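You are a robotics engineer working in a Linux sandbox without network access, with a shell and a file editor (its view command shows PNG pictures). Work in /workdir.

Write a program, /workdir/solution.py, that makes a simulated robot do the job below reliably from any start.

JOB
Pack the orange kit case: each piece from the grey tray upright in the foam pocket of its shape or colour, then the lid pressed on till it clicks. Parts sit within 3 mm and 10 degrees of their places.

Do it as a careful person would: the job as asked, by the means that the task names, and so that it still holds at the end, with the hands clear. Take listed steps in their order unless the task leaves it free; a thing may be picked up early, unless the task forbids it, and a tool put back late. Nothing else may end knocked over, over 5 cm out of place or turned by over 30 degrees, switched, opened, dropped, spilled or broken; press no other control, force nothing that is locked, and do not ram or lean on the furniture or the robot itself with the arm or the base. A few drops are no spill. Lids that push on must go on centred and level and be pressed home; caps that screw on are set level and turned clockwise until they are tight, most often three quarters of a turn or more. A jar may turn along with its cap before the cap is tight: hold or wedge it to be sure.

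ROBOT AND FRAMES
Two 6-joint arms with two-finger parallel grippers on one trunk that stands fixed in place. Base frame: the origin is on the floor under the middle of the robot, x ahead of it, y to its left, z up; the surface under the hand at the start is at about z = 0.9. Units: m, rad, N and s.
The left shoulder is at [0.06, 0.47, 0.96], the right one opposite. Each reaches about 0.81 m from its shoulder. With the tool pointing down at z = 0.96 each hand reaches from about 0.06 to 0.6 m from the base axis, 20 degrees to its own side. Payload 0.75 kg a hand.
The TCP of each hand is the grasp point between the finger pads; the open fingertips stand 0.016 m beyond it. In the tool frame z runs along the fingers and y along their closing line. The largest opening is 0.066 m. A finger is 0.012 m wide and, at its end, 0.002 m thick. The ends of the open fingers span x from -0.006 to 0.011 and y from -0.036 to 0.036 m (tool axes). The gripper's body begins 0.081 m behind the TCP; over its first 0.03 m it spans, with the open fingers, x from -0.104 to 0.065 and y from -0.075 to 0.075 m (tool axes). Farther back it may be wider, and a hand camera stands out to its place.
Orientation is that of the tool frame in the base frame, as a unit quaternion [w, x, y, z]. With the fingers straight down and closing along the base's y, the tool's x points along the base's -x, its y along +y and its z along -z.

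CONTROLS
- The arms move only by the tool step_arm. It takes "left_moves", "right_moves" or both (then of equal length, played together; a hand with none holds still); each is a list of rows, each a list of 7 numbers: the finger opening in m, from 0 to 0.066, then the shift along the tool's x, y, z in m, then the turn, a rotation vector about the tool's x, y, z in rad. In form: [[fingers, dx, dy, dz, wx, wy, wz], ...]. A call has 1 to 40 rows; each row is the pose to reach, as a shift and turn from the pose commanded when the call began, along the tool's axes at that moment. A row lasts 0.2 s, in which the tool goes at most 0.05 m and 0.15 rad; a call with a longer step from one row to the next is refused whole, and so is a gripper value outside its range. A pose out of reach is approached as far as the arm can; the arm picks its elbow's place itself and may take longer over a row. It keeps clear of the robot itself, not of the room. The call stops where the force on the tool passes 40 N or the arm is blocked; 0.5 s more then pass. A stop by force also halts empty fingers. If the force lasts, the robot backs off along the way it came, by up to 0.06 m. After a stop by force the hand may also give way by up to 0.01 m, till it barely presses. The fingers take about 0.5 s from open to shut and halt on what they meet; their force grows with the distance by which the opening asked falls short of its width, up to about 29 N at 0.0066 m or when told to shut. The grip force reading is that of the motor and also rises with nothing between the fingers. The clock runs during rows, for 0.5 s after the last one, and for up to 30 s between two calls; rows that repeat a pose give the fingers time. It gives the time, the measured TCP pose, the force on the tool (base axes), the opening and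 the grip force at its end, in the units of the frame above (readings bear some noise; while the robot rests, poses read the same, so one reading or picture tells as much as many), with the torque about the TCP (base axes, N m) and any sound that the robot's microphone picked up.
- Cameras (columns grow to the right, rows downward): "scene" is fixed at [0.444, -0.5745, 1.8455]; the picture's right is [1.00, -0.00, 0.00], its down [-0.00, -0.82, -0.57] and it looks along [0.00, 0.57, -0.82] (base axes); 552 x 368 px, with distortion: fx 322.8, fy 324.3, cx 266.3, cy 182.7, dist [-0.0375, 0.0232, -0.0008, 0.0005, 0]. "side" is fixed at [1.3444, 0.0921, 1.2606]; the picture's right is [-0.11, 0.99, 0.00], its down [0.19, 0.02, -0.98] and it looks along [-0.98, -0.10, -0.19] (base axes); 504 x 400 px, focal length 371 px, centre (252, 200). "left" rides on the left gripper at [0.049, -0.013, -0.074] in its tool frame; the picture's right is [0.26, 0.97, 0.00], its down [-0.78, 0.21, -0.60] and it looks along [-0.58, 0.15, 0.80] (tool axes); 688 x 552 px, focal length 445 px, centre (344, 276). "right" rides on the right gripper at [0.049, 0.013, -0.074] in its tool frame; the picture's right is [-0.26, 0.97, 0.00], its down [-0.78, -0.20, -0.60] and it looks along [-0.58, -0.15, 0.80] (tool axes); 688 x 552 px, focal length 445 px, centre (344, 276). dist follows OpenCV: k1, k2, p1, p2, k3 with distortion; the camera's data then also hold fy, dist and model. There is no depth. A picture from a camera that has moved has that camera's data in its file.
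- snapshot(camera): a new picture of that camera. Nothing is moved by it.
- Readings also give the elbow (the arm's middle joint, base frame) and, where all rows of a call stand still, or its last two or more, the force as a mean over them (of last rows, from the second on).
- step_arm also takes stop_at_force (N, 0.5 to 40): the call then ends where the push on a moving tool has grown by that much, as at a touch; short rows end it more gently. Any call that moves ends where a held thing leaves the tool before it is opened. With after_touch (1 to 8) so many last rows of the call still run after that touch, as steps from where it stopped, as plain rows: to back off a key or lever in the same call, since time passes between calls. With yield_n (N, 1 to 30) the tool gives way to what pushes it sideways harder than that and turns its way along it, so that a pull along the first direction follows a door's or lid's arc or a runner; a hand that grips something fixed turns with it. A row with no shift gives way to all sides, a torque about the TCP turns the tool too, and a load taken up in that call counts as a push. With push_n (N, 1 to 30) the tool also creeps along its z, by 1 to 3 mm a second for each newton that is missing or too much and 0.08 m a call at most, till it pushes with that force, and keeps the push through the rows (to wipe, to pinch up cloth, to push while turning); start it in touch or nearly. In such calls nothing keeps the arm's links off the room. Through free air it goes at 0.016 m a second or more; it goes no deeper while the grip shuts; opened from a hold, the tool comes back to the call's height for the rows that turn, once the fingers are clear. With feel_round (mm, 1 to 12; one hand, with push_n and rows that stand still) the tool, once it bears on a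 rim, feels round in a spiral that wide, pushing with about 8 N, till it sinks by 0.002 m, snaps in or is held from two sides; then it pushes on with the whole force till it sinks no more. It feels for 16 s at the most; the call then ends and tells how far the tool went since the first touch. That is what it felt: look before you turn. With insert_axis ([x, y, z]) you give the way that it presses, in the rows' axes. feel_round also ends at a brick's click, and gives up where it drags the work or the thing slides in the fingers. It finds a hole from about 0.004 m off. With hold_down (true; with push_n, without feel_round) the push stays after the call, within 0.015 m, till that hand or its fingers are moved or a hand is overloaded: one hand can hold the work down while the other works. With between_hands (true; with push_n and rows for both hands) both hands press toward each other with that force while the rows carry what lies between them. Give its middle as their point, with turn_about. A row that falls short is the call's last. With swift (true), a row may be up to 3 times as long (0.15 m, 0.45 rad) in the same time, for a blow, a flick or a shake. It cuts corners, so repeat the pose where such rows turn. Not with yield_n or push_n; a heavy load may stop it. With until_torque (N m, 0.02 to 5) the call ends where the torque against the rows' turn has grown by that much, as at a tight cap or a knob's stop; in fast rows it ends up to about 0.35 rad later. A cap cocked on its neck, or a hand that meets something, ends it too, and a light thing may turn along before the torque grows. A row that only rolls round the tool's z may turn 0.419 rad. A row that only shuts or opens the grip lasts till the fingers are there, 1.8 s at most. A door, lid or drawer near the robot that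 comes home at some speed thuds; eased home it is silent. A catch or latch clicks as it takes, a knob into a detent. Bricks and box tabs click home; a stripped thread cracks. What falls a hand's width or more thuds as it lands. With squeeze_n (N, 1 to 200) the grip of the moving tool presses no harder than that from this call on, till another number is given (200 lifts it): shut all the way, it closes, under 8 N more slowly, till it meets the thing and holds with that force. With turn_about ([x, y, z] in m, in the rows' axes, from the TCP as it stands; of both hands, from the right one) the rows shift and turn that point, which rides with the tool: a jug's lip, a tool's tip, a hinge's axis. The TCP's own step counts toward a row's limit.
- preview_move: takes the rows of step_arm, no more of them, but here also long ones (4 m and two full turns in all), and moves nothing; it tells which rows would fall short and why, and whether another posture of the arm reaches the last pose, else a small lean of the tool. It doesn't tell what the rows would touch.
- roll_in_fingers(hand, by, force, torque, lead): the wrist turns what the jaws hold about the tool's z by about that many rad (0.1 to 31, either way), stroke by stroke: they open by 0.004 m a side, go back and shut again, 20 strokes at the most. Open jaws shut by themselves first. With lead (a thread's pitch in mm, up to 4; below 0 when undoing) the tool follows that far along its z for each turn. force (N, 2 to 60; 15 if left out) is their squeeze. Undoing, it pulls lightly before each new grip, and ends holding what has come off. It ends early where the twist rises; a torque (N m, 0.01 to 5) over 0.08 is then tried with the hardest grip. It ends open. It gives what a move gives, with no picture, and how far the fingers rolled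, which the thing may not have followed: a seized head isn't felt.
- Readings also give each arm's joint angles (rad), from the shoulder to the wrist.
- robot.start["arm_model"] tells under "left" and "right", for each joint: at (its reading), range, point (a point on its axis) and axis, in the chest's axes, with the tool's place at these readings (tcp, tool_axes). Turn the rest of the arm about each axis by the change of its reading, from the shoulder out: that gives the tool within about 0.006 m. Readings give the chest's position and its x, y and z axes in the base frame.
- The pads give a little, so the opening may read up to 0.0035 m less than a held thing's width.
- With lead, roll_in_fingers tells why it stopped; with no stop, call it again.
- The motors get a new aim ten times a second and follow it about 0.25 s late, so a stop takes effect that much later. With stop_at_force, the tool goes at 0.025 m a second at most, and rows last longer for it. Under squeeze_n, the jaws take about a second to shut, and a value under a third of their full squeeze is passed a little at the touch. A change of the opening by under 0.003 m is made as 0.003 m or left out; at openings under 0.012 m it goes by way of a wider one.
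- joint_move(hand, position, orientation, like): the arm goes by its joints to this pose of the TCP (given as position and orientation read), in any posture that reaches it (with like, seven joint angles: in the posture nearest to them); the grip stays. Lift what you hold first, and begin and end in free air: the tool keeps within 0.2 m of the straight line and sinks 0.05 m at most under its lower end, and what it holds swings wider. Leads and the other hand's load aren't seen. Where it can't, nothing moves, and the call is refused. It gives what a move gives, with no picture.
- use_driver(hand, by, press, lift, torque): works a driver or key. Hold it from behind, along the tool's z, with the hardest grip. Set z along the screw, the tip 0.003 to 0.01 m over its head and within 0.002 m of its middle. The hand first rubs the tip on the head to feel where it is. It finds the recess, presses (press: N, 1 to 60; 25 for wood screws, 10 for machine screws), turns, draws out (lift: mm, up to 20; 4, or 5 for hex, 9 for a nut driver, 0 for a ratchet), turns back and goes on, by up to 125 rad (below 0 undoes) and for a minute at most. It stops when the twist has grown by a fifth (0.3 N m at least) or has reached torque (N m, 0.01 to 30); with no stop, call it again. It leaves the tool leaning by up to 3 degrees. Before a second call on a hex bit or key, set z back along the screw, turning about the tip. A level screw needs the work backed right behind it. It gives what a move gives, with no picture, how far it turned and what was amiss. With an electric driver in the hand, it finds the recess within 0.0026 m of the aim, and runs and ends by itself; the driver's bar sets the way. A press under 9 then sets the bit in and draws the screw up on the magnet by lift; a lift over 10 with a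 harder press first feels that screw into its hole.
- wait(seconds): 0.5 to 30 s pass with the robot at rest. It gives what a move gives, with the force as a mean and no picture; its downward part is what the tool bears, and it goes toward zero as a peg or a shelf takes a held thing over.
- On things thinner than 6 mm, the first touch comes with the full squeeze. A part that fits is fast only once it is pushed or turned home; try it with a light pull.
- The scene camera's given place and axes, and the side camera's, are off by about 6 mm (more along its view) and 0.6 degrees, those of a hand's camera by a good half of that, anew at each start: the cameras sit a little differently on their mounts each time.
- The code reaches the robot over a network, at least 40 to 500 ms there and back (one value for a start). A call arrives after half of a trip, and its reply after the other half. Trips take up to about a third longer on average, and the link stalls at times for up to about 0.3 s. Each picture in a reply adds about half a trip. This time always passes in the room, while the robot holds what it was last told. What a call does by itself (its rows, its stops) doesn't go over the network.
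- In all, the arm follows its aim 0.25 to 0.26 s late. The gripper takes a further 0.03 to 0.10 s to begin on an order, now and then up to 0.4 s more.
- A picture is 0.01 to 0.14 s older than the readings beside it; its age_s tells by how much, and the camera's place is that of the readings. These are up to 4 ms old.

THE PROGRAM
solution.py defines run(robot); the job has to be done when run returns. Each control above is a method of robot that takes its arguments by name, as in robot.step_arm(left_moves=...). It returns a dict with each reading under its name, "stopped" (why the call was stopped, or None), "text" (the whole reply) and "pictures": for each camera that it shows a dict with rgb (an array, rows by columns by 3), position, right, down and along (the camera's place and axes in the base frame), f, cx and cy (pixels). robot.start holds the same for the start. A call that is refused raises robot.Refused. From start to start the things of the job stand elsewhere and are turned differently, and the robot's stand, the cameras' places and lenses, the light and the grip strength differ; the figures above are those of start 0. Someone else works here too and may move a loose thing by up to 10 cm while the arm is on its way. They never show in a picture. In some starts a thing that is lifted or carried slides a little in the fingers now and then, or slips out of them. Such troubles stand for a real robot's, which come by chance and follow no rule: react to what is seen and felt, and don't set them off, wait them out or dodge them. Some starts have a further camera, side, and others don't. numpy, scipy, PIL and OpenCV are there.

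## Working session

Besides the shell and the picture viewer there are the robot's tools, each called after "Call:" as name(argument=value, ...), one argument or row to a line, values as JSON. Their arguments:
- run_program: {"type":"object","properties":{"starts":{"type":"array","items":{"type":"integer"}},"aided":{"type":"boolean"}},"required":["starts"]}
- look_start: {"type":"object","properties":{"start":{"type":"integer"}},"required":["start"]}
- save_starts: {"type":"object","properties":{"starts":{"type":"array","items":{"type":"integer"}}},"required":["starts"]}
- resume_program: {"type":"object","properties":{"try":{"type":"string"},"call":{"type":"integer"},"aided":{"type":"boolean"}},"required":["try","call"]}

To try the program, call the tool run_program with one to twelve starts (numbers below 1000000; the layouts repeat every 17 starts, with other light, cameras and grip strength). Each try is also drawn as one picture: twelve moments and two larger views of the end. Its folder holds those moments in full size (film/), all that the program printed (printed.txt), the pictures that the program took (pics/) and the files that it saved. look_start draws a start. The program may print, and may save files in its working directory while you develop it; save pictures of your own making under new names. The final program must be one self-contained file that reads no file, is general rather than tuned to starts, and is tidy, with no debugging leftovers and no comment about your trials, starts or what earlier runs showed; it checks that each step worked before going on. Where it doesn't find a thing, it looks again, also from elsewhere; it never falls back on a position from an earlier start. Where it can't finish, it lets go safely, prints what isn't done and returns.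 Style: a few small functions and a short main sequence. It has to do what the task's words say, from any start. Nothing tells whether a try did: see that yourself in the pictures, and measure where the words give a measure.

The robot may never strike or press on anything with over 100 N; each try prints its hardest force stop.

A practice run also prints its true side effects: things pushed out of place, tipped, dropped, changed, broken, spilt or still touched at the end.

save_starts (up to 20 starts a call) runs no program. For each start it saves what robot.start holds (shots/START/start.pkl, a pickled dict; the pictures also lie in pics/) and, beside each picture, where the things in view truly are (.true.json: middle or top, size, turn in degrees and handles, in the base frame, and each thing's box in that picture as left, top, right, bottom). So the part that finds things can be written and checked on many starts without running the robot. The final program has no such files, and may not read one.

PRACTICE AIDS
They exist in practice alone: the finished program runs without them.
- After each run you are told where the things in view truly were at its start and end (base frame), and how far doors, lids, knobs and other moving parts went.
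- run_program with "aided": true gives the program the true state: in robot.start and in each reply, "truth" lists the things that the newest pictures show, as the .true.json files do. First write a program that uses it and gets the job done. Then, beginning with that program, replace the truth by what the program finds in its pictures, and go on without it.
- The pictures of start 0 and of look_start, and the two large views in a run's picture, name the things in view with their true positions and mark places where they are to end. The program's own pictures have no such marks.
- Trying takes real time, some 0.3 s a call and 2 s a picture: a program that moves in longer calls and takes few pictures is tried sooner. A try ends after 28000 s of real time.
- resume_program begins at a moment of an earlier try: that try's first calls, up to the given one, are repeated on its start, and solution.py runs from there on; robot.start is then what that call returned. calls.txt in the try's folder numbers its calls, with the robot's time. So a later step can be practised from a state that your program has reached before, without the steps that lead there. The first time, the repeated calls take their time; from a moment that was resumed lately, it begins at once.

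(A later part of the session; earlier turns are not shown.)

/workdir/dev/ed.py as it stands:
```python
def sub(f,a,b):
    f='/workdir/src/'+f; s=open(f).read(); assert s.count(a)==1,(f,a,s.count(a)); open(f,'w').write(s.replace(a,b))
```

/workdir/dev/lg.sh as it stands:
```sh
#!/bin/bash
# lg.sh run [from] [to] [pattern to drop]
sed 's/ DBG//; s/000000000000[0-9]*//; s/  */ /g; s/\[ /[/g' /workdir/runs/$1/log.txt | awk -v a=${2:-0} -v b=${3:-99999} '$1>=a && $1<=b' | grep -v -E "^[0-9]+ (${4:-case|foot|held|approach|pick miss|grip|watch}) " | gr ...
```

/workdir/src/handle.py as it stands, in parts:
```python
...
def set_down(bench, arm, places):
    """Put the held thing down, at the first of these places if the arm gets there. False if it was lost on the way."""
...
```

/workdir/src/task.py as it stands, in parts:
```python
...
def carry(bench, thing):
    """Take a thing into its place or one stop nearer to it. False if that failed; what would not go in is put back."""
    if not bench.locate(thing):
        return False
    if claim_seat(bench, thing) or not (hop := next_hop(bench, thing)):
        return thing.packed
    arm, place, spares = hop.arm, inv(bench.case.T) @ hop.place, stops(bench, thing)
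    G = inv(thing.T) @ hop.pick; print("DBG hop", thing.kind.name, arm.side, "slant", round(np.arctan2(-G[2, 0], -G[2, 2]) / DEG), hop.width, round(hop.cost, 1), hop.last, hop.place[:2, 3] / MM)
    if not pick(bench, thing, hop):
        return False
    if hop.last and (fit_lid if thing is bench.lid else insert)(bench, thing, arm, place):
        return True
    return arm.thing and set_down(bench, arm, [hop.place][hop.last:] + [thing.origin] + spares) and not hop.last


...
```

Call:
run_program(
  starts=[3,4,13,14,23,27,28,32,33,26,25,22],
)

```text
start 3: the program ran to its end; ended at 190 s after 64 calls; force stops 0; side effects: none; picture: runs/033_start3/film.png
truly, at the start (base frame, m): trial meter middle [0.52, 0.352, 0.927], turned -90.0 degrees; spare battery pack middle [0.557, 0.119, 0.925], turned -10.0 degrees; sealant bottle middle [0.427, 0.397, 0.93], turned -90.0 degrees; pipe union middle [0.488, 0.258, 0.927], turned 106.0 degrees; pipe union middle [0.483, 0.164, 0.927], turned -161.0 degrees; hot line transmitter middle [0.582, 0.175, 0.926], turned -132.0 degrees; cold line transmitter middle [0.407, 0.12, 0.926], turned 25.0 degrees; radio module middle [0.366, 0.199, 0.926], turned -105.0 degrees; orange case lid middle [0.556, -0.313, 0.938], turned -55.0 degrees; kit goods tray middle [0.475, 0.282, 0.905], turned -90.0 degrees; orange kit case middle [0.515, -0.03, 0.915], turned -90.0 degrees
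truly, at the end (base frame, m): trial meter middle [0.52, 0.353, 0.927], turned -90.0 degrees; spare battery pack middle [0.557, 0.119, 0.925], turned -10.0 degrees; sealant bottle middle [0.427, 0.397, 0.93], turned -90.0 degrees; pipe union middle [0.488, 0.258, 0.927], turned 106.0 degrees; pipe union middle [0.483, 0.164, 0.927], turned -161.0 degrees; hot line transmitter middle [0.582, 0.175, 0.926], turned -132.0 degrees; cold line transmitter middle [0.407, 0.12, 0.926], turned 25.0 degrees; radio module middle [0.366, 0.199, 0.926], turned -105.0 degrees; orange case lid middle [0.556, -0.313, 0.938], turned -55.0 degrees; flash button middle [0.627, -0.593, 0.943], slid to -0.0 (shut 0.0, open 0.002); failed resin print middle [0.627, 0.614, 0.917], turned -65.0 degrees; kit goods tray middle [0.475, 0.282, 0.905], turned -90.0 degrees
truly, parts that move: brass union nut turns from 0 (shut) to 360 (open) degrees: 0 at the start, 0 to 0 on the way, 0 at the end; flash button slides from 0 (shut) to 2 (open) mm: -0 at the start, -0 to -0 on the way, -0 at the end; programmer lid turns from 0 (shut) to 105 (open) degrees: -0 at the start, -0 to -0 on the way, -0 at the end; hand pump plunger slides from 0 (shut) to 35 (open) mm: -0 at the start, -0 to -0 on the way, -0 at the end
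Stopped by an error: TypeError('slice indices must be integers or None or have an __index__ method')
Not in place: meter, battery, sealant, hot transmitter, cold transmitter, radio, union, union, lid
calls 64 real 215

start 4: the program ran to its end; ended at 216 s after 68 calls; force stops 0; side effects: none; picture: runs/033_start4/film.png
truly, at the start (base frame, m): trial meter middle [0.48, 0.276, 0.927], turned 103.0 degrees; spare battery pack middle [0.414, 0.339, 0.929], turned -90.0 degrees; sealant bottle middle [0.497, 0.397, 0.926], turned -110.0 degrees; pipe union middle [0.404, 0.4, 0.923], turned -81.0 degrees; pipe union middle [0.314, 0.393, 0.923], turned 126.0 degrees; hot line transmitter middle [0.426, 0.172, 0.93], turned -171.0 degrees; cold line transmitter middle [0.408, 0.29, 0.93], turned 144.0 degrees; radio module middle [0.419, 0.064, 0.926], turned 134.0 degrees; orange case lid middle [0.504, -0.355, 0.938], turned -41.0 degrees; kit goods tray middle [0.425, 0.232, 0.905], turned -90.0 degrees; flash button middle [0.577, -0.643, 0.943], slid to -0.0 (shut 0.0, open 0.002); orange kit case middle [0.465, -0.08, 0.915], turned -90.0 degrees; programmer lid middle [0.65, -0.6, 0.959], turned to -0.0 degrees (shut 0.0, open 105.0); printed meter cover middle [0.68, 0.113, 0.928], turned 2.0 degrees; board programmer middle [0.635, -0.6, 0.927], turned -90.0 degrees; failed resin print middle [0.577, 0.564, 0.917], turned -65.0 degrees
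truly, at the end (base frame, m): trial meter middle [0.481, 0.276, 0.927], turned 102.0 degrees; spare battery pack middle [0.414, 0.339, 0.929], turned -90.0 degrees; sealant bottle middle [0.497, 0.397, 0.926], turned -110.0 degrees; pipe union middle [0.404, 0.4, 0.923], turned -81.0 degrees; pipe union middle [0.314, 0.393, 0.923], turned 126.0 degrees; hot line transmitter middle [0.426, 0.172, 0.93], turned -171.0 degrees; cold line transmitter middle [0.408, 0.29, 0.93], turned 144.0 degrees; radio module middle [0.419, 0.064, 0.926], turned 134.0 degrees; orange case lid middle [0.504, -0.355, 0.938], turned -41.0 degrees; failed resin print middle [0.577, 0.564, 0.917], turned -65.0 degrees; flash button middle [0.577, -0.643, 0.943], slid to -0.0 (shut 0.0, open 0.002); programmer lid middle [0.65, -0.6, 0.959], turned to -0.0 degrees (shut 0.0, open 105.0); board programmer middle [0.635, -0.6, 0.927], turned -90.0 degrees; kit goods tray middle [0.425, 0.232, 0.905], turned -90.0 degrees
truly, parts that move: flash button slides from 0 (shut) to 2 (open) mm: -0 at the start, -0 to -0 on the way, -0 at the end; programmer lid turns from 0 (shut) to 105 (open) degrees: -0 at the start, -0 to -0 on the way, -0 at the end; brass union nut turns from 0 (shut) to 360 (open) degrees: 0 at the start, 0 to 0 on the way, 0 at the end; hand pump plunger slides from 0 (shut) to 35 (open) mm: -0 at the start, -0 to -0 on the way, -0 at the end; logger rocker switch turns from -11 (shut) to 11 (open) degrees: -11 at the start, -11 to -11 on the way, -11 at the end
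Stopped by an error: TypeError('slice indices must be integers or None or have an __index__ method')
Not in place: meter, battery, sealant, hot transmitter, cold transmitter, radio, union, union, lid
calls 68 real 280

start 13: the program ran to its end; ended at 246 s after 100 calls; force stops 0; side effects: none; picture: runs/033_start13/film.png
truly, at the start (base frame, m): trial meter middle [0.534, 0.394, 0.927], turned -87.0 degrees; spare battery pack middle [0.479, 0.329, 0.929], turned 36.0 degrees; sealant bottle middle [0.428, 0.277, 0.93], turned -55.0 degrees; pipe union middle [0.427, 0.199, 0.927], turned -43.0 degrees; pipe union middle [0.502, 0.194, 0.927], turned 74.0 degrees; hot line transmitter middle [0.49, 0.281, 0.93], turned -175.0 degrees; cold line transmitter middle [0.573, 0.278, 0.93], turned -78.0 degrees; radio module middle [0.481, 0.414, 0.93], turned 104.0 degrees; orange case lid middle [0.496, -0.325, 0.936], turned -166.0 degrees; kit goods tray middle [0.493, 0.322, 0.905], turned -87.0 degrees; orange kit case middle [0.565, 0.02, 0.915], turned -90.0 degrees; flash button middle [0.677, -0.543, 0.943], slid to -0.0 (shut 0.0, open 0.002)
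truly, at the end (base frame, m): trial meter middle [0.572, 0.066, 0.933], turned -90.0 degrees; spare battery pack middle [0.48, 0.328, 0.929], turned 36.0 degrees; sealant bottle middle [0.428, 0.277, 0.93], turned -55.0 degrees; pipe union middle [0.427, 0.199, 0.927], turned -43.0 degrees; pipe union middle [0.502, 0.194, 0.927], turned 74.0 degrees; hot line transmitter middle [0.49, 0.281, 0.93], turned -175.0 degrees; cold line transmitter middle [0.573, 0.278, 0.93], turned -78.0 degrees; radio module middle [0.481, 0.414, 0.93], turned 104.0 degrees; orange case lid middle [0.496, -0.325, 0.936], turned -166.0 degrees; kit goods tray middle [0.494, 0.322, 0.905], turned -87.0 degrees
truly, parts that move: flash button slides from 0 (shut) to 2 (open) mm: -0 at the start, -0 to -0 on the way, -0 at the end; meter power button slides from 0 (shut) to 1 (open) mm: -0 at the start, -0 to -0 on the way, -0 at the end; programmer lid turns from 0 (shut) to 105 (open) degrees: -0 at the start, -0 to -0 on the way, -0 at the end; hand pump plunger slides from 0 (shut) to 35 (open) mm: -0 at the start, -0 to -0 on the way, -0 at the end; red vent tap turns from 0 (shut) to 90 (open) degrees: 90 at the start, 90 to 90 on the way, 90 at the end; brass union nut turns from 0 (shut) to 360 (open) degrees: 0 at the start, 0 to 0 on the way, 0 at the end
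Stopped by an error: TypeError('slice indices must be integers or None or have an __index__ method')
Not in place: battery, sealant, hot transmitter, cold transmitter, radio, union, union, lid
calls 100 real 294

start 14: the program ran to its end; ended at 197 s after 75 calls; force stops 0; side effects: none; picture: runs/033_start14/film.png
truly, at the start (base frame, m): trial meter middle [0.588, 0.323, 0.927], turned 99.0 degrees; spare battery pack middle [0.564, 0.138, 0.929], turned 140.0 degrees; sealant bottle middle [0.479, 0.357, 0.93], turned -84.0 degrees; pipe union middle [0.596, 0.217, 0.927], turned 93.0 degrees; pipe union middle [0.487, 0.185, 0.927], turned -94.0 degrees; hot line transmitter middle [0.547, 0.226, 0.93], turned -123.0 degrees; cold line transmitter middle [0.484, 0.302, 0.93], turned -84.0 degrees; radio module middle [0.5, 0.135, 0.93], turned -165.0 degrees; orange case lid middle [0.57, -0.385, 0.936], turned 86.0 degrees; kit goods tray middle [0.538, 0.247, 0.905], turned -84.0 degrees; orange kit case middle [0.615, -0.08, 0.915], turned -90.0 degrees
truly, at the end (base frame, m): trial meter middle [0.588, 0.323, 0.927], turned 98.0 degrees; spare battery pack middle [0.564, 0.138, 0.929], turned 140.0 degrees; sealant bottle middle [0.479, 0.357, 0.93], turned -84.0 degrees; pipe union middle [0.596, 0.217, 0.927], turned 93.0 degrees; pipe union middle [0.487, 0.185, 0.927], turned -94.0 degrees; hot line transmitter middle [0.547, 0.226, 0.93], turned -123.0 degrees; cold line transmitter middle [0.484, 0.302, 0.93], turned -84.0 degrees; radio module middle [0.5, 0.135, 0.93], turned -165.0 degrees; orange case lid middle [0.57, -0.385, 0.936], turned 86.0 degrees
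truly, parts that move: brass union nut turns from 0 (shut) to 360 (open) degrees: 0 at the start, 0 to 0 on the way, 0 at the end; programmer lid turns from 0 (shut) to 105 (open) degrees: -0 at the start, -0 to -0 on the way, -0 at the end; flash button slides from 0 (shut) to 2 (open) mm: -0 at the start, -0 to -0 on the way, -0 at the end; back nuts drawer slides from 0 (shut) to 105 (open) mm: 0 at the start, 0 to 0 on the way, 0 at the end; spacers drawer slides from 0 (shut) to 105 (open) mm: 0 at the start, 0 to 0 on the way, 0 at the end
Stopped by an error: TypeError('slice indices must be integers or None or have an __index__ method')
Not in place: meter, battery, sealant, hot transmitter, cold transmitter, radio, union, union, lid
calls 75 real 233

start 23: the program ran to its end; ended at 290 s after 121 calls; force stops 0; side effects: none; picture: runs/033_start23/film.png
truly, at the start (base frame, m): trial meter middle [0.47, 0.302, 0.927], turned -90.0 degrees; spare battery pack middle [0.387, 0.107, 0.929], turned 168.0 degrees; sealant bottle middle [0.349, 0.309, 0.93], turned -19.0 degrees; pipe union middle [0.499, 0.177, 0.927], turned -7.0 degrees; pipe union middle [0.484, 0.108, 0.927], turned 170.0 degrees; hot line transmitter middle [0.319, 0.181, 0.926], turned -140.0 degrees; cold line transmitter middle [0.344, 0.445, 0.912], turned -10.0 degrees; radio module middle [0.397, 0.155, 0.93], turned 87.0 degrees; orange case lid middle [0.511, -0.382, 0.938], turned 19.0 degrees; kit goods tray middle [0.426, 0.232, 0.905], turned -90.0 degrees; orange kit case middle [0.465, -0.08, 0.915], turned -90.0 degrees; failed resin print middle [0.577, 0.564, 0.917], turned -65.0 degrees; printed meter cover middle [0.665, 0.123,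 0.928], turned 2.0 degrees; display lens middle [0.628, -0.238, 0.904], turned 145.0 degrees
truly, at the end (base frame, m): trial meter middle [0.502, -0.033, 0.933], turned -90.0 degrees; spare battery pack middle [0.504, -0.122, 0.935], turned 90.0 degrees; sealant bottle middle [0.386, 0.271, 0.93], turned -18.0 degrees; pipe union middle [0.5, 0.177, 0.927], turned -7.0 degrees; pipe union middle [0.484, 0.108, 0.927], turned 170.0 degrees; hot line transmitter middle [0.319, 0.181, 0.926], turned -140.0 degrees; cold line transmitter middle [0.344, 0.445, 0.912], turned -10.0 degrees; radio module middle [0.397, 0.155, 0.93], turned 87.0 degrees; orange case lid middle [0.511, -0.382, 0.938], turned 19.0 degrees; flash button middle [0.577, -0.643, 0.943], slid to -0.0 (shut 0.0, open 0.002); failed resin print middle [0.577, 0.564, 0.917], turned -65.0 degrees; programmer lid middle [0.649, -0.6, 0.959], turned to -0.0 degrees (shut 0.0, open 105.0); board programmer middle [0.635, -0.6, 0.927], turned -90.0 degrees; kit goods tray middle [0.426, 0.232, 0.905], turned -90.0 degrees
truly, parts that move: spacers drawer slides from 0 (shut) to 105 (open) mm: 0 at the start, 0 to 0 on the way, 0 at the end; flash button slides from 0 (shut) to 2 (open) mm: -0 at the start, -0 to -0 on the way, -0 at the end; programmer lid turns from 0 (shut) to 105 (open) degrees: -0 at the start, -0 to -0 on the way, -0 at the end; brass union nut turns from 0 (shut) to 360 (open) degrees: 0 at the start, 0 to 0 on the way, 0 at the end; logger rocker switch turns from -11 (shut) to 11 (open) degrees: -11 at the start, -11 to -11 on the way, -11 at the end; meter power button slides from 0 (shut) to 1 (open) mm: -0 at the start, -0 to -0 on the way, -0 at the end; back nuts drawer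 slides from 0 (shut) to 105 (open) mm: 0 at the start, 0 to 0 on the way, 0 at the end
Stopped by an error: TypeError('slice indices must be integers or None or have an __index__ method')
Not in place: sealant, hot transmitter, cold transmitter, radio, union, union, lid
calls 121 real 333

start 27: the program ran to its end; ended at 649 s after 294 calls; force stops 0; side effects: none; picture: runs/033_start27/film.png
truly, at the start (base frame, m): trial meter middle [0.433, 0.378, 0.927], turned -12.0 degrees; spare battery pack middle [0.373, 0.255, 0.929], turned -98.0 degrees; sealant bottle middle [0.414, 0.473, 0.93], turned -94.0 degrees; pipe union middle [0.498, 0.306, 0.927], turned -94.0 degrees; pipe union middle [0.42, 0.308, 0.927], turned 48.0 degrees; hot line transmitter middle [0.507, 0.232, 0.93], turned 43.0 degrees; cold line transmitter middle [0.555, 0.351, 0.92], turned 67.0 degrees; radio module middle [0.443, 0.169, 0.926], turned -173.0 degrees; orange case lid middle [0.467, -0.348, 0.936], turned 179.0 degrees; kit goods tray middle [0.453, 0.355, 0.905], turned -94.0 degrees; flash button middle [0.627, -0.543, 0.943], slid to -0.0 (shut 0.0, open 0.002); orange kit case middle [0.515, 0.02, 0.915], turned -90.0 degrees; programmer lid middle [0.7, -0.5, 0.959], turned to -0.0 degrees (shut 0.0, open 105.0)
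truly, at the end (base frame, m): trial meter middle [0.549, 0.068, 0.933], turned -91.0 degrees; spare battery pack middle [0.548, -0.021, 0.935], turned -91.0 degrees; sealant bottle middle [0.423, 0.413, 0.919], turned -86.0 degrees; pipe union middle [0.48, 0.064, 0.933], turned -125.0 degrees; pipe union middle [0.482, 0.112, 0.933], turned 30.0 degrees; hot line transmitter middle [0.479, 0.02, 0.936], turned 12.0 degrees; cold line transmitter middle [0.479, -0.025, 0.936], turned 127.0 degrees; radio module middle [0.478, -0.068, 0.936], turned 89.0 degrees; orange case lid middle [0.467, -0.348, 0.936], turned 179.0 degrees; kit goods tray middle [0.454, 0.355, 0.905], turned -95.0 degrees; failed resin print middle [0.627, 0.664, 0.917], turned -65.0 degrees
truly, parts that move: flash button slides from 0 (shut) to 2 (open) mm: -0 at the start, -0 to -0 on the way, -0 at the end; programmer lid turns from 0 (shut) to 105 (open) degrees: -0 at the start, -0 to -0 on the way, -0 at the end; brass union nut turns from 0 (shut) to 360 (open) degrees: 0 at the start, 0 to 0 on the way, 0 at the end; meter power button slides from 0 (shut) to 1 (open) mm: -0 at the start, -0 to -0 on the way, -0 at the end
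Stopped by an error: TypeError('slice indices must be integers or None or have an __index__ method')
Not in place: sealant, lid
calls 294 real 711

start 28: the program ran to its end; ended at 275 s after 115 calls; force stops 0; side effects: none; picture: runs/033_start28/film.png
truly, at the start (base frame, m): trial meter middle [0.558, 0.42, 0.927], turned -79.0 degrees; spare battery pack middle [0.516, 0.301, 0.929], turned -5.0 degrees; sealant bottle middle [0.474, 0.499, 0.926], turned 62.0 degrees; pipe union middle [0.572, 0.315, 0.927], turned -65.0 degrees; pipe union middle [0.539, 0.228, 0.927], turned -6.0 degrees; hot line transmitter middle [0.631, 0.285, 0.927], turned 73.0 degrees; cold line transmitter middle [0.496, 0.167, 0.926], turned -134.0 degrees; radio module middle [0.415, 0.474, 0.926], turned 26.0 degrees; orange case lid middle [0.501, -0.282, 0.936], turned -5.0 degrees; kit goods tray middle [0.525, 0.332, 0.905], turned -90.0 degrees; orange kit case middle [0.565, 0.02, 0.915], turned -90.0 degrees; flash button middle [0.677, -0.543, 0.943], slid to -0.0 (shut 0.0, open 0.002)
truly, at the end (base frame, m): trial meter middle [0.572, 0.066, 0.933], turned -89.0 degrees; spare battery pack middle [0.516, 0.3, 0.929], turned -7.0 degrees; sealant bottle middle [0.474, 0.499, 0.926], turned 62.0 degrees; pipe union middle [0.572, 0.315, 0.927], turned -65.0 degrees; pipe union middle [0.539, 0.228, 0.927], turned -6.0 degrees; hot line transmitter middle [0.631, 0.285, 0.927], turned 73.0 degrees; cold line transmitter middle [0.496, 0.167, 0.926], turned -134.0 degrees; radio module middle [0.415, 0.474, 0.926], turned 26.0 degrees; orange case lid middle [0.501, -0.282, 0.936], turned -5.0 degrees; kit goods tray middle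 [0.525, 0.332, 0.905], turned -90.0 degrees
truly, parts that move: flash button slides from 0 (shut) to 2 (open) mm: -0 at the start, -0 to -0 on the way, -0 at the end; programmer lid turns from 0 (shut) to 105 (open) degrees: -0 at the start, -0 to -0 on the way, -0 at the end; brass union nut turns from 0 (shut) to 360 (open) degrees: 0 at the start, 0 to 0 on the way, 0 at the end; logger rocker switch turns from -11 (shut) to 11 (open) degrees: -11 at the start, -11 to -11 on the way, -11 at the end; meter power button slides from 0 (shut) to 1 (open) mm: -0 at the start, -0 to -0 on the way, -0 at the end
Stopped by an error: TypeError('slice indices must be integers or None or have an __index__ method')
Not in place: battery, sealant, hot transmitter, cold transmitter, radio, union, union, lid
calls 115 real 330

start 32: the program ran to its end; ended at 289 s after 116 calls; force stops 0; side effects: none; picture: runs/033_start32/film.png
truly, at the start (base frame, m): trial meter middle [0.47, 0.302, 0.927], turned -90.0 degrees; spare battery pack middle [0.356, 0.157, 0.929], turned 155.0 degrees; sealant bottle middle [0.363, 0.362, 0.93], turned -134.0 degrees; pipe union middle [0.397, 0.29, 0.927], turned -160.0 degrees; pipe union middle [0.425, 0.202, 0.927], turned -173.0 degrees; hot line transmitter middle [0.466, 0.149, 0.93], turned 11.0 degrees; cold line transmitter middle [0.531, 0.204, 0.927], turned -20.0 degrees; radio module middle [0.533, 0.136, 0.928], turned -150.0 degrees; orange case lid middle [0.46, -0.337, 0.938], turned -2.0 degrees; orange kit case middle [0.465, -0.08, 0.915], turned -90.0 degrees; kit goods tray middle [0.425, 0.232, 0.905], turned -90.0 degrees; display lens middle [0.628, -0.238, 0.904], turned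 145.0 degrees; printed meter cover middle [0.665, 0.123, 0.928], turned 2.0 degrees
truly, at the end (base frame, m): trial meter middle [0.502, -0.032, 0.933], turned -90.0 degrees; spare battery pack middle [0.502, -0.122, 0.935], turned 90.0 degrees; sealant bottle middle [0.363, 0.362, 0.93], turned -134.0 degrees; pipe union middle [0.397, 0.29, 0.927], turned -160.0 degrees; pipe union middle [0.425, 0.202, 0.927], turned -173.0 degrees; hot line transmitter middle [0.466, 0.149, 0.93], turned 11.0 degrees; cold line transmitter middle [0.531, 0.204, 0.927], turned -20.0 degrees; radio module middle [0.533, 0.136, 0.928], turned -150.0 degrees; orange case lid middle [0.46, -0.337, 0.938], turned -2.0 degrees; flash button middle [0.577, -0.643, 0.943], slid to -0.0 (shut 0.0, open 0.002); failed resin print middle [0.577, 0.564, 0.917], turned -65.0 degrees; programmer lid middle [0.649, -0.6, 0.959], turned to -0.0 degrees (shut 0.0, open 105.0); board programmer middle [0.635, -0.6, 0.927], turned -90.0 degrees; kit goods tray middle [0.425, 0.232, 0.905], turned -90.0 degrees
truly, parts that move: back nuts drawer slides from 0 (shut) to 105 (open) mm: 0 at the start, 0 to 0 on the way, 0 at the end; spacers drawer slides from 0 (shut) to 105 (open) mm: 0 at the start, 0 to 0 on the way, 0 at the end; spare drawer slides from 0 (shut) to 105 (open) mm: 0 at the start, 0 to 0 on the way, 0 at the end; programmer lid turns from 0 (shut) to 105 (open) degrees: -0 at the start, -0 to -0 on the way, -0 at the end; meter power button slides from 0 (shut) to 1 (open) mm: -0 at the start, -0 to -0 on the way, -0 at the end; brass union nut turns from 0 (shut) to 360 (open) degrees: 0 at the start, 0 to 0 on the way, 0 at the end; logger rocker switch turns from -11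 (shut) to 11 (open) degrees: -11 at the start, -11 to -11 on the way, -11 at the end; board test button slides from 0 (shut) to 0 (open) mm: -0 at the start, -0 to -0 on the way, -0 at the end
Stopped by an error: TypeError('slice indices must be integers or None or have an __index__ method')
Not in place: sealant, hot transmitter, cold transmitter, radio, union, union, lid
calls 116 real 333

start 33: the program ran to its end; ended at 310 s after 95 calls; force stops 0; side effects: none; picture: runs/033_start33/film.png
truly, at the start (base frame, m): trial meter middle [0.454, 0.376, 0.927], turned 52.0 degrees; spare battery pack middle [0.369, 0.195, 0.929], turned -76.0 degrees; sealant bottle middle [0.356, 0.34, 0.93], turned -174.0 degrees; pipe union middle [0.473, 0.237, 0.927], turned -90.0 degrees; pipe union middle [0.396, 0.279, 0.927], turned -81.0 degrees; hot line transmitter middle [0.483, 0.171, 0.93], turned -169.0 degrees; cold line transmitter middle [0.44, 0.172, 0.93], turned 69.0 degrees; radio module middle [0.285, 0.212, 0.911], turned 180.0 degrees; orange case lid middle [0.41, -0.36, 0.936], turned 91.0 degrees; kit goods tray middle [0.425, 0.282, 0.905], turned -90.0 degrees; orange kit case middle [0.465, -0.03, 0.915], turned -90.0 degrees; display lens middle [0.628, -0.188, 0.904], turned 145.0 degrees; printed meter cover middle [0.665, 0.173, 0.928], turned 2.0 degrees
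truly, at the end (base frame, m): trial meter middle [0.503, 0.018, 0.933], turned -90.0 degrees; spare battery pack middle [0.37, 0.195, 0.929], turned -76.0 degrees; sealant bottle middle [0.356, 0.34, 0.93], turned -174.0 degrees; pipe union middle [0.473, 0.237, 0.927], turned -90.0 degrees; pipe union middle [0.396, 0.279, 0.927], turned -81.0 degrees; hot line transmitter middle [0.483, 0.171, 0.93], turned -169.0 degrees; cold line transmitter middle [0.44, 0.172, 0.93], turned 69.0 degrees; radio module middle [0.285, 0.212, 0.911], turned 180.0 degrees; orange case lid middle [0.41, -0.36, 0.936], turned 91.0 degrees; kit goods tray middle [0.425, 0.282, 0.905], turned -90.0 degrees; programmer lid middle [0.65, -0.55, 0.959], turned to -0.0 degrees (shut 0.0, open 105.0); board programmer middle [0.635, -0.55, 0.927], turned -90.0 degrees; hand pump plunger middle [0.666, -0.71, 1.022], slid to -0.0 (shut 0.0, open 0.035)
truly, parts that move: programmer lid turns from 0 (shut) to 105 (open) degrees: -0 at the start, -0 to -0 on the way, -0 at the end; hand pump plunger slides from 0 (shut) to 35 (open) mm: -0 at the start, -0 to -0 on the way, -0 at the end; brass union nut turns from 0 (shut) to 360 (open) degrees: 0 at the start, 0 to 0 on the way, 0 at the end; flash button slides from 0 (shut) to 2 (open) mm: -0 at the start, -0 to -0 on the way, -0 at the end; red vent tap turns from 0 (shut) to 90 (open) degrees: 90 at the start, 90 to 90 on the way, 90 at the end; logger rocker switch turns from -11 (shut) to 11 (open) degrees: -11 at the start, -11 to -11 on the way, -11 at the end
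Stopped by an error: TypeError('slice indices must be integers or None or have an __index__ method')
Not in place: battery, sealant, hot transmitter, cold transmitter, radio, union, union, lid
calls 95 real 405

start 26: the program ran to its end; ended at 162 s after 60 calls; force stops 0; side effects: none; picture: runs/033_start26/film.png
truly, at the start (base frame, m): trial meter middle [0.489, 0.33, 0.927], turned -108.0 degrees; spare battery pack middle [0.447, 0.152, 0.929], turned -74.0 degrees; sealant bottle middle [0.415, 0.261, 0.93], turned 123.0 degrees; pipe union middle [0.494, 0.233, 0.927], turned -111.0 degrees; pipe union middle [0.381, 0.146, 0.927], turned -115.0 degrees; hot line transmitter middle [0.404, 0.203, 0.93], turned -111.0 degrees; cold line transmitter middle [0.397, 0.07, 0.926], turned 134.0 degrees; radio module middle [0.338, 0.08, 0.926], turned 93.0 degrees; orange case lid middle [0.488, -0.324, 0.938], turned 174.0 degrees; kit goods tray middle [0.434, 0.246, 0.905], turned -88.0 degrees; orange kit case middle [0.465, -0.08, 0.915], turned -90.0 degrees
truly, at the end (base frame, m): trial meter middle [0.491, 0.329, 0.927], turned -108.0 degrees; spare battery pack middle [0.447, 0.152, 0.929], turned -74.0 degrees; sealant bottle middle [0.415, 0.261, 0.93], turned 123.0 degrees; pipe union middle [0.494, 0.233, 0.927], turned -111.0 degrees; pipe union middle [0.381, 0.146, 0.927], turned -115.0 degrees; hot line transmitter middle [0.404, 0.203, 0.93], turned -111.0 degrees; cold line transmitter middle [0.397, 0.07, 0.926], turned 134.0 degrees; radio module middle [0.338, 0.08, 0.926], turned 93.0 degrees; orange case lid middle [0.488, -0.324, 0.938], turned 174.0 degrees; flash button middle [0.577, -0.643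, 0.943], slid to -0.0 (shut 0.0, open 0.002); failed resin print middle [0.577, 0.564, 0.917], turned -65.0 degrees; programmer lid middle [0.649, -0.6, 0.959], turned to -0.0 degrees (shut 0.0, open 105.0); kit goods tray middle [0.434, 0.246, 0.905], turned -88.0 degrees; board programmer middle [0.635, -0.6, 0.927], turned -90.0 degrees; spare drawer middle [0.618, 0.7, 0.919], slid to 0.0 (shut 0.0, open 0.105)
truly, parts that move: programmer lid turns from 0 (shut) to 105 (open) degrees: -0 at the start, -0 to -0 on the way, -0 at the end; meter power button slides from 0 (shut) to 1 (open) mm: -0 at the start, -0 to -0 on the way, -0 at the end; brass union nut turns from 0 (shut) to 360 (open) degrees: 0 at the start, 0 to 0 on the way, 0 at the end; spacers drawer slides from 0 (shut) to 105 (open) mm: 0 at the start, 0 to 0 on the way, 0 at the end; spare drawer slides from 0 (shut) to 105 (open) mm: 0 at the start, 0 to 0 on the way, 0 at the end; flash button slides from 0 (shut) to 2 (open) mm: -0 at the start, -0 to -0 on the way, -0 at the end
Stopped by an error: TypeError('slice indices must be integers or None or have an __index__ method')
Not in place: meter, battery, sealant, hot transmitter, cold transmitter, radio, union, union, lid
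calls 60 real 174

start 25: the program ran to its end; ended at 157 s after 61 calls; force stops 0; side effects: none; picture: runs/033_start25/film.png
truly, at the start (base frame, m): trial meter middle [0.506, 0.266, 0.927], turned -90.0 degrees; spare battery pack middle [0.441, 0.107, 0.929], turned 163.0 degrees; sealant bottle middle [0.392, 0.326, 0.93], turned -73.0 degrees; pipe union middle [0.509, 0.151, 0.927], turned -90.0 degrees; pipe union middle [0.413, 0.201, 0.927], turned -90.0 degrees; hot line transmitter middle [0.579, 0.17, 0.926], turned 122.0 degrees; cold line transmitter middle [0.463, 0.018, 0.926], turned 48.0 degrees; radio module middle [0.455, 0.152, 0.93], turned -113.0 degrees; orange case lid middle [0.445, -0.422, 0.936], turned -2.0 degrees; kit goods tray middle [0.461, 0.196, 0.905], turned -90.0 degrees; orange kit case middle [0.515, -0.13, 0.915], turned -90.0 degrees
truly, at the end (base frame, m): trial meter middle [0.506, 0.266, 0.927], turned -90.0 degrees; spare battery pack middle [0.441, 0.107, 0.929], turned 163.0 degrees; sealant bottle middle [0.392, 0.326, 0.93], turned -73.0 degrees; pipe union middle [0.509, 0.151, 0.927], turned -90.0 degrees; pipe union middle [0.413, 0.201, 0.927], turned -90.0 degrees; hot line transmitter middle [0.579, 0.17, 0.926], turned 122.0 degrees; cold line transmitter middle [0.463, 0.018, 0.926], turned 48.0 degrees; radio module middle [0.455, 0.152, 0.93], turned -113.0 degrees; orange case lid middle [0.445, -0.422, 0.936], turned -2.0 degrees; flash button middle [0.627, -0.693, 0.943], slid to -0.0 (shut 0.0, open 0.002); back nuts drawer middle [0.668, 0.65, 1.027], slid to 0.0 (shut 0.0, open 0.105); failed resin print middle [0.627, 0.514, 0.917], turned -65.0 degrees
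truly, parts that move: back nuts drawer slides from 0 (shut) to 105 (open) mm: 0 at the start, 0 to 0 on the way, 0 at the end; brass union nut turns from 0 (shut) to 360 (open) degrees: 0 at the start, 0 to 0 on the way, 0 at the end; spacers drawer slides from 0 (shut) to 105 (open) mm: 0 at the start, 0 to 0 on the way, 0 at the end; spare drawer slides from 0 (shut) to 105 (open) mm: 0 at the start, 0 to 0 on the way, 0 at the end; olives drawer slides from 0 (shut) to 105 (open) mm: 0 at the start, 0 to 0 on the way, 0 at the end; rotors drawer slides from 0 (shut) to 105 (open) mm: 0 at the start, 0 to 0 on the way, 0 at the end; logger rocker switch turns from -11 (shut) to 11 (open) degrees: -11 at the start, -11 to -11 on the way, -11 at the end; flash button slides from 0 (shut) to 2 (open) mm: -0 at the start, -0 to -0 on the way, -0 at the end
Stopped by an error: TypeError('slice indices must be integers or None or have an __index__ method')
Not in place: meter, battery, sealant, hot transmitter, cold transmitter, radio, union, union, lid
calls 61 real 183

start 22: the program ran to its end; ended at 218 s after 86 calls; force stops 0; side effects: none; picture: runs/033_start22/film.png
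truly, at the start (base frame, m): trial meter middle [0.488, 0.325, 0.927], turned -70.0 degrees; spare battery pack middle [0.367, 0.203, 0.929], turned 31.0 degrees; sealant bottle middle [0.472, 0.447, 0.926], turned -97.0 degrees; pipe union middle [0.428, 0.202, 0.927], turned 171.0 degrees; pipe union middle [0.399, 0.264, 0.927], turned -139.0 degrees; hot line transmitter middle [0.497, 0.18, 0.93], turned 74.0 degrees; cold line transmitter middle [0.421, 0.363, 0.93], turned 147.0 degrees; radio module middle [0.314, 0.227, 0.926], turned -15.0 degrees; orange case lid middle [0.476, -0.306, 0.938], turned 61.0 degrees; kit goods tray middle [0.425, 0.282, 0.905], turned -90.0 degrees; flash button middle [0.577, -0.593, 0.943], slid to -0.0 (shut 0.0, open 0.002); programmer lid middle [0.65, -0.55, 0.959], turned to -0.0 degrees (shut 0.0, open 105.0); printed meter cover middle [0.684, 0.197, 0.928], turned 3.0 degrees; board programmer middle [0.635, -0.55, 0.927], turned -90.0 degrees; orange kit case middle [0.465, -0.03, 0.915], turned -90.0 degrees; failed resin print middle [0.577, 0.614, 0.917], turned -65.0 degrees
truly, at the end (base frame, m): trial meter middle [0.504, 0.018, 0.933], turned -90.0 degrees; spare battery pack middle [0.367, 0.202, 0.929], turned 31.0 degrees; sealant bottle middle [0.472, 0.447, 0.926], turned -97.0 degrees; pipe union middle [0.428, 0.202, 0.927], turned 171.0 degrees; pipe union middle [0.399, 0.264, 0.927], turned -139.0 degrees; hot line transmitter middle [0.497, 0.18, 0.93], turned 75.0 degrees; cold line transmitter middle [0.421, 0.363, 0.93], turned 147.0 degrees; radio module middle [0.314, 0.227, 0.926], turned -15.0 degrees; orange case lid middle [0.476, -0.306, 0.938], turned 61.0 degrees; failed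 resin print middle [0.577, 0.614, 0.917], turned -65.0 degrees; kit goods tray middle [0.425, 0.282, 0.905], turned -90.0 degrees; programmer lid middle [0.65, -0.55, 0.959], turned to -0.0 degrees (shut 0.0, open 105.0); board programmer middle [0.635, -0.55, 0.927], turned -90.0 degrees; hand pump plunger middle [0.666, -0.71, 1.022], slid to -0.0 (shut 0.0, open 0.035)
truly, parts that move: flash button slides from 0 (shut) to 2 (open) mm: -0 at the start, -0 to -0 on the way, -0 at the end; programmer lid turns from 0 (shut) to 105 (open) degrees: -0 at the start, -0 to -0 on the way, -0 at the end; hand pump plunger slides from 0 (shut) to 35 (open) mm: -0 at the start, -0 to -0 on the way, -0 at the end; back nuts drawer slides from 0 (shut) to 105 (open) mm: 0 at the start, 0 to 0 on the way, 0 at the end; brass union nut turns from 0 (shut) to 360 (open) degrees: 0 at the start, 0 to 0 on the way, 0 at the end
Stopped by an error: TypeError('slice indices must be integers or None or have an __index__ method')
Not in place: battery, sealant, hot transmitter, cold transmitter, radio, union, union, lid
calls 86 real 256
```

```bash
cd /workdir/dev; cat > e41.py <<'E'
from ed import sub
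sub('task.py','''    return arm.thing and set_down(bench, arm, [hop.place][hop.last:] + [thing.origin] + spares) and not hop.last
''','''    return arm.thing and set_down(bench, arm, [thing.origin if hop.last else hop.place] + spares) and not hop.last
''')
E
python e41.py; python build.py 1800; ./lg.sh 033_start27 36 400 | grep -v -E "locate|seated" | head -70
```

```text
36 calibrate left 6 1.13 [-0.1 0.1 0.4 2.3 -0.8 -3.1] [-9. -2.9 1.2] [0.3 -0.1 -0.1] [2.5 2.5 2.6] [1.6 2.8 4.7] [512. 23.9]
39 found lid [465.7 -344.7 934.8] 1 0.59 287
41 found meter [426.1 402.5 919.4] 2 0.63 412
41 found battery [367.3 266. 925.4] 2 0.8 198
41 found hot transmitter [502.7 242.9 926.9] 0 0.73 251
41 found cold transmitter [550.3 363.9 916.3] 68 0.64 249
41 found radio [556.9 266.2 940.4] 76 0.73 220
41 found union [493. 312.2 925.5] 1 0.61 169
41 found union [415. 310.5 926.8] 1 0.49 248
44 found sealant [406.6 475.3 931. ] 2 0.45 346
46 hop meter left slant 35 0.05 7.3 True [549.8 72.1]
58 far 0.35 466 1.0 [-0.2 -0.5 -0.2 1. -0.1 2.2]
68 far 0.35 466 1.01 [-0.1 0.9 -0. -0.5 -0.1 0.5]
75 STOP step_arm stopped in row 5 (left hand): it sank and bears again, or is held from two sides; the commanded pose is now the measured one
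86 hop battery left slant 60 0.036 13.3 True [547.4 -17. ]
115 STOP step_arm stopped in row 5 (left hand): it sank and bears again, or is held from two sides; the commanded pose is now the measured one
126 hop sealant left slant 0 0.029 11.7 False [364. 75.9]
131 found sealant [464.1 417.7 925.8] 0 0.49 342
133 hop hot transmitter left slant 25 0.021 5.5 True [476.4 22.4]
144 far 0.36 195 0.98 [0.2 1.3 -0.1 -0.2 0.1 0.7]
156 hop cold transmitter left slant 45 0.021 7.2 True [475.5 -20.4]
185 hop radio left slant -50 0.022 10.7 True [475.7 -64.2]
213 hop union left slant 15 0.021 5.2 True [477.7 68.1]
238 hop union left slant 10 0.021 5.1 True [477.3 115.9]
264 hop sealant left slant 5 0.029 10.8 False [364. 75.9]
270 STOP step_arm stopped in row 8 (left hand): the held thing left the tool; the commanded pose is now the measured one
271 lost sealant
276 found sealant [415. 415.4 912.9] 84 0.56 332
278 hop sealant left slant -90 0.029 14.0 False [390. 75.9]
286 Stopped by an error: TypeError('slice indices must be integers or None or have an __index__ method')
286 Traceback (most recent call last):
291 set down [0.8 -1. 0.4]
294 Not in place: sealant, lid
```

Call:
run_program(
  starts=[3,4],
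)

```text
start 3: the program ran to its end; ended at 1023 s after 414 calls; force stops 0; side effects: none; picture: runs/034_start3/film.png
truly, at the start (base frame, m): trial meter middle [0.52, 0.352, 0.927], turned -90.0 degrees; spare battery pack middle [0.557, 0.119, 0.925], turned -10.0 degrees; sealant bottle middle [0.427, 0.397, 0.93], turned -90.0 degrees; pipe union middle [0.488, 0.258, 0.927], turned 106.0 degrees; pipe union middle [0.483, 0.164, 0.927], turned -161.0 degrees; hot line transmitter middle [0.582, 0.175, 0.926], turned -132.0 degrees; cold line transmitter middle [0.407, 0.12, 0.926], turned 25.0 degrees; radio module middle [0.366, 0.199, 0.926], turned -105.0 degrees; orange case lid middle [0.556, -0.313, 0.938], turned -55.0 degrees; kit goods tray middle [0.475, 0.282, 0.905], turned -90.0 degrees; orange kit case middle [0.515, -0.03, 0.915], turned -90.0 degrees
truly, at the end (base frame, m): trial meter middle [0.552, 0.018, 0.933], turned -90.0 degrees; spare battery pack middle [0.553, -0.072, 0.935], turned -90.0 degrees; sealant bottle middle [0.552, -0.119, 0.936], turned -165.0 degrees; pipe union middle [0.483, 0.013, 0.933], turned 90.0 degrees; pipe union middle [0.483, 0.06, 0.933], turned -161.0 degrees; hot line transmitter middle [0.483, -0.033, 0.936], turned -119.0 degrees; cold line transmitter middle [0.484, -0.077, 0.936], turned 14.0 degrees; radio module middle [0.483, -0.119, 0.936], turned -90.0 degrees; orange case lid middle [0.514, -0.029, 0.96], turned 91.0 degrees; kit goods tray middle [0.474, 0.287, 0.905], turned -89.0 degrees; failed resin print middle [0.627, 0.614, 0.917], turned -65.0 degrees
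truly, parts that move: brass union nut turns from 0 (shut) to 360 (open) degrees: 0 at the start, 0 to 0 on the way, 0 at the end; programmer lid turns from 0 (shut) to 105 (open) degrees: -0 at the start, -0 to -0 on the way, -0 at the end; hand pump plunger slides from 0 (shut) to 35 (open) mm: -0 at the start, -0 to -0 on the way, -0 at the end; left double base unit door turns from 0 (shut) to 108 (open) degrees: 0 at the start, 0 to 0 on the way, 0 at the end; spare drawer slides from 0 (shut) to 105 (open) mm: 0 at the start, 0 to 0 on the way, 0 at the end; meter power button slides from 0 (shut) to 1 (open) mm: -0 at the start, -0 to -0 on the way, -0 at the end; red vent tap turns from 0 (shut) to 90 (open) degrees: 90 at the start, 90 to 90 on the way, 90 at the end; flash button slides from 0 (shut) to 2 (open) mm: -0 at the start, -0 to -0 on the way, -0 at the end
The case is packed and its lid has clicked shut.
calls 414 real 1026

start 4: the program ran to its end; ended at 1133 s after 507 calls; force stops 0; side effects: none; picture: runs/034_start4/film.png
truly, at the start (base frame, m): trial meter middle [0.48, 0.276, 0.927], turned 103.0 degrees; spare battery pack middle [0.414, 0.339, 0.929], turned -90.0 degrees; sealant bottle middle [0.497, 0.397, 0.926], turned -110.0 degrees; pipe union middle [0.404, 0.4, 0.923], turned -81.0 degrees; pipe union middle [0.314, 0.393, 0.923], turned 126.0 degrees; hot line transmitter middle [0.426, 0.172, 0.93], turned -171.0 degrees; cold line transmitter middle [0.408, 0.29, 0.93], turned 144.0 degrees; radio module middle [0.419, 0.064, 0.926], turned 134.0 degrees; orange case lid middle [0.504, -0.355, 0.938], turned -41.0 degrees; kit goods tray middle [0.425, 0.232, 0.905], turned -90.0 degrees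; flash button middle [0.577, -0.643, 0.943], slid to -0.0 (shut 0.0, open 0.002); orange kit case middle [0.465, -0.08, 0.915], turned -90.0 degrees; programmer lid middle [0.65, -0.6, 0.959], turned to -0.0 degrees (shut 0.0, open 105.0); printed meter cover middle [0.68, 0.113, 0.928], turned 2.0 degrees; board programmer middle [0.635, -0.6, 0.927], turned -90.0 degrees; failed resin print middle [0.577, 0.564, 0.917], turned -65.0 degrees
truly, at the end (base frame, m): trial meter middle [0.501, -0.035, 0.933], turned 89.0 degrees; spare battery pack middle [0.502, -0.125, 0.935], turned -90.0 degrees; sealant bottle middle [0.502, -0.174, 0.936], turned -155.0 degrees; pipe union middle [0.434, 0.007, 0.933], turned 149.0 degrees; pipe union middle [0.433, -0.041, 0.933], turned -143.0 degrees; hot line transmitter middle [0.433, -0.087, 0.936], turned -140.0 degrees; cold line transmitter middle [0.434, -0.13, 0.936], turned 99.0 degrees; radio module middle [0.434, -0.172, 0.936], turned 180.0 degrees; orange case lid middle [0.463, -0.083, 0.96], turned 90.0 degrees; failed resin print middle [0.577, 0.564, 0.917], turned -65.0 degrees; flash button middle [0.577, -0.643, 0.943], slid to -0.0 (shut 0.0, open 0.002); programmer lid middle [0.65, -0.6, 0.959], turned to -0.0 degrees (shut 0.0, open 105.0); board programmer middle [0.635, -0.6, 0.927], turned -90.0 degrees; kit goods tray middle [0.425, 0.232, 0.905], turned -90.0 degrees
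truly, parts that move: flash button slides from 0 (shut) to 2 (open) mm: -0 at the start, -0 to -0 on the way, -0 at the end; programmer lid turns from 0 (shut) to 105 (open) degrees: -0 at the start, -0 to -0 on the way, -0 at the end; brass union nut turns from 0 (shut) to 360 (open) degrees: 0 at the start, 0 to 0 on the way, 0 at the end; hand pump plunger slides from 0 (shut) to 35 (open) mm: -0 at the start, -0 to -0 on the way, -0 at the end; logger rocker switch turns from -11 (shut) to 11 (open) degrees: -11 at the start, -11 to -11 on the way, -11 at the end; spare drawer slides from 0 (shut) to 105 (open) mm: 0 at the start, 0 to 0 on the way, 0 at the end; top tool drawer slides from 0 (shut) to 475 (open) mm: 0 at the start, 0 to 0 on the way, 0 at the end; board test button slides from 0 (shut) to 0 (open) mm: -0 at the start, -0 to -0 on the way, -0 at the end
The case is packed and its lid has clicked shut.
calls 507 real 1314
```

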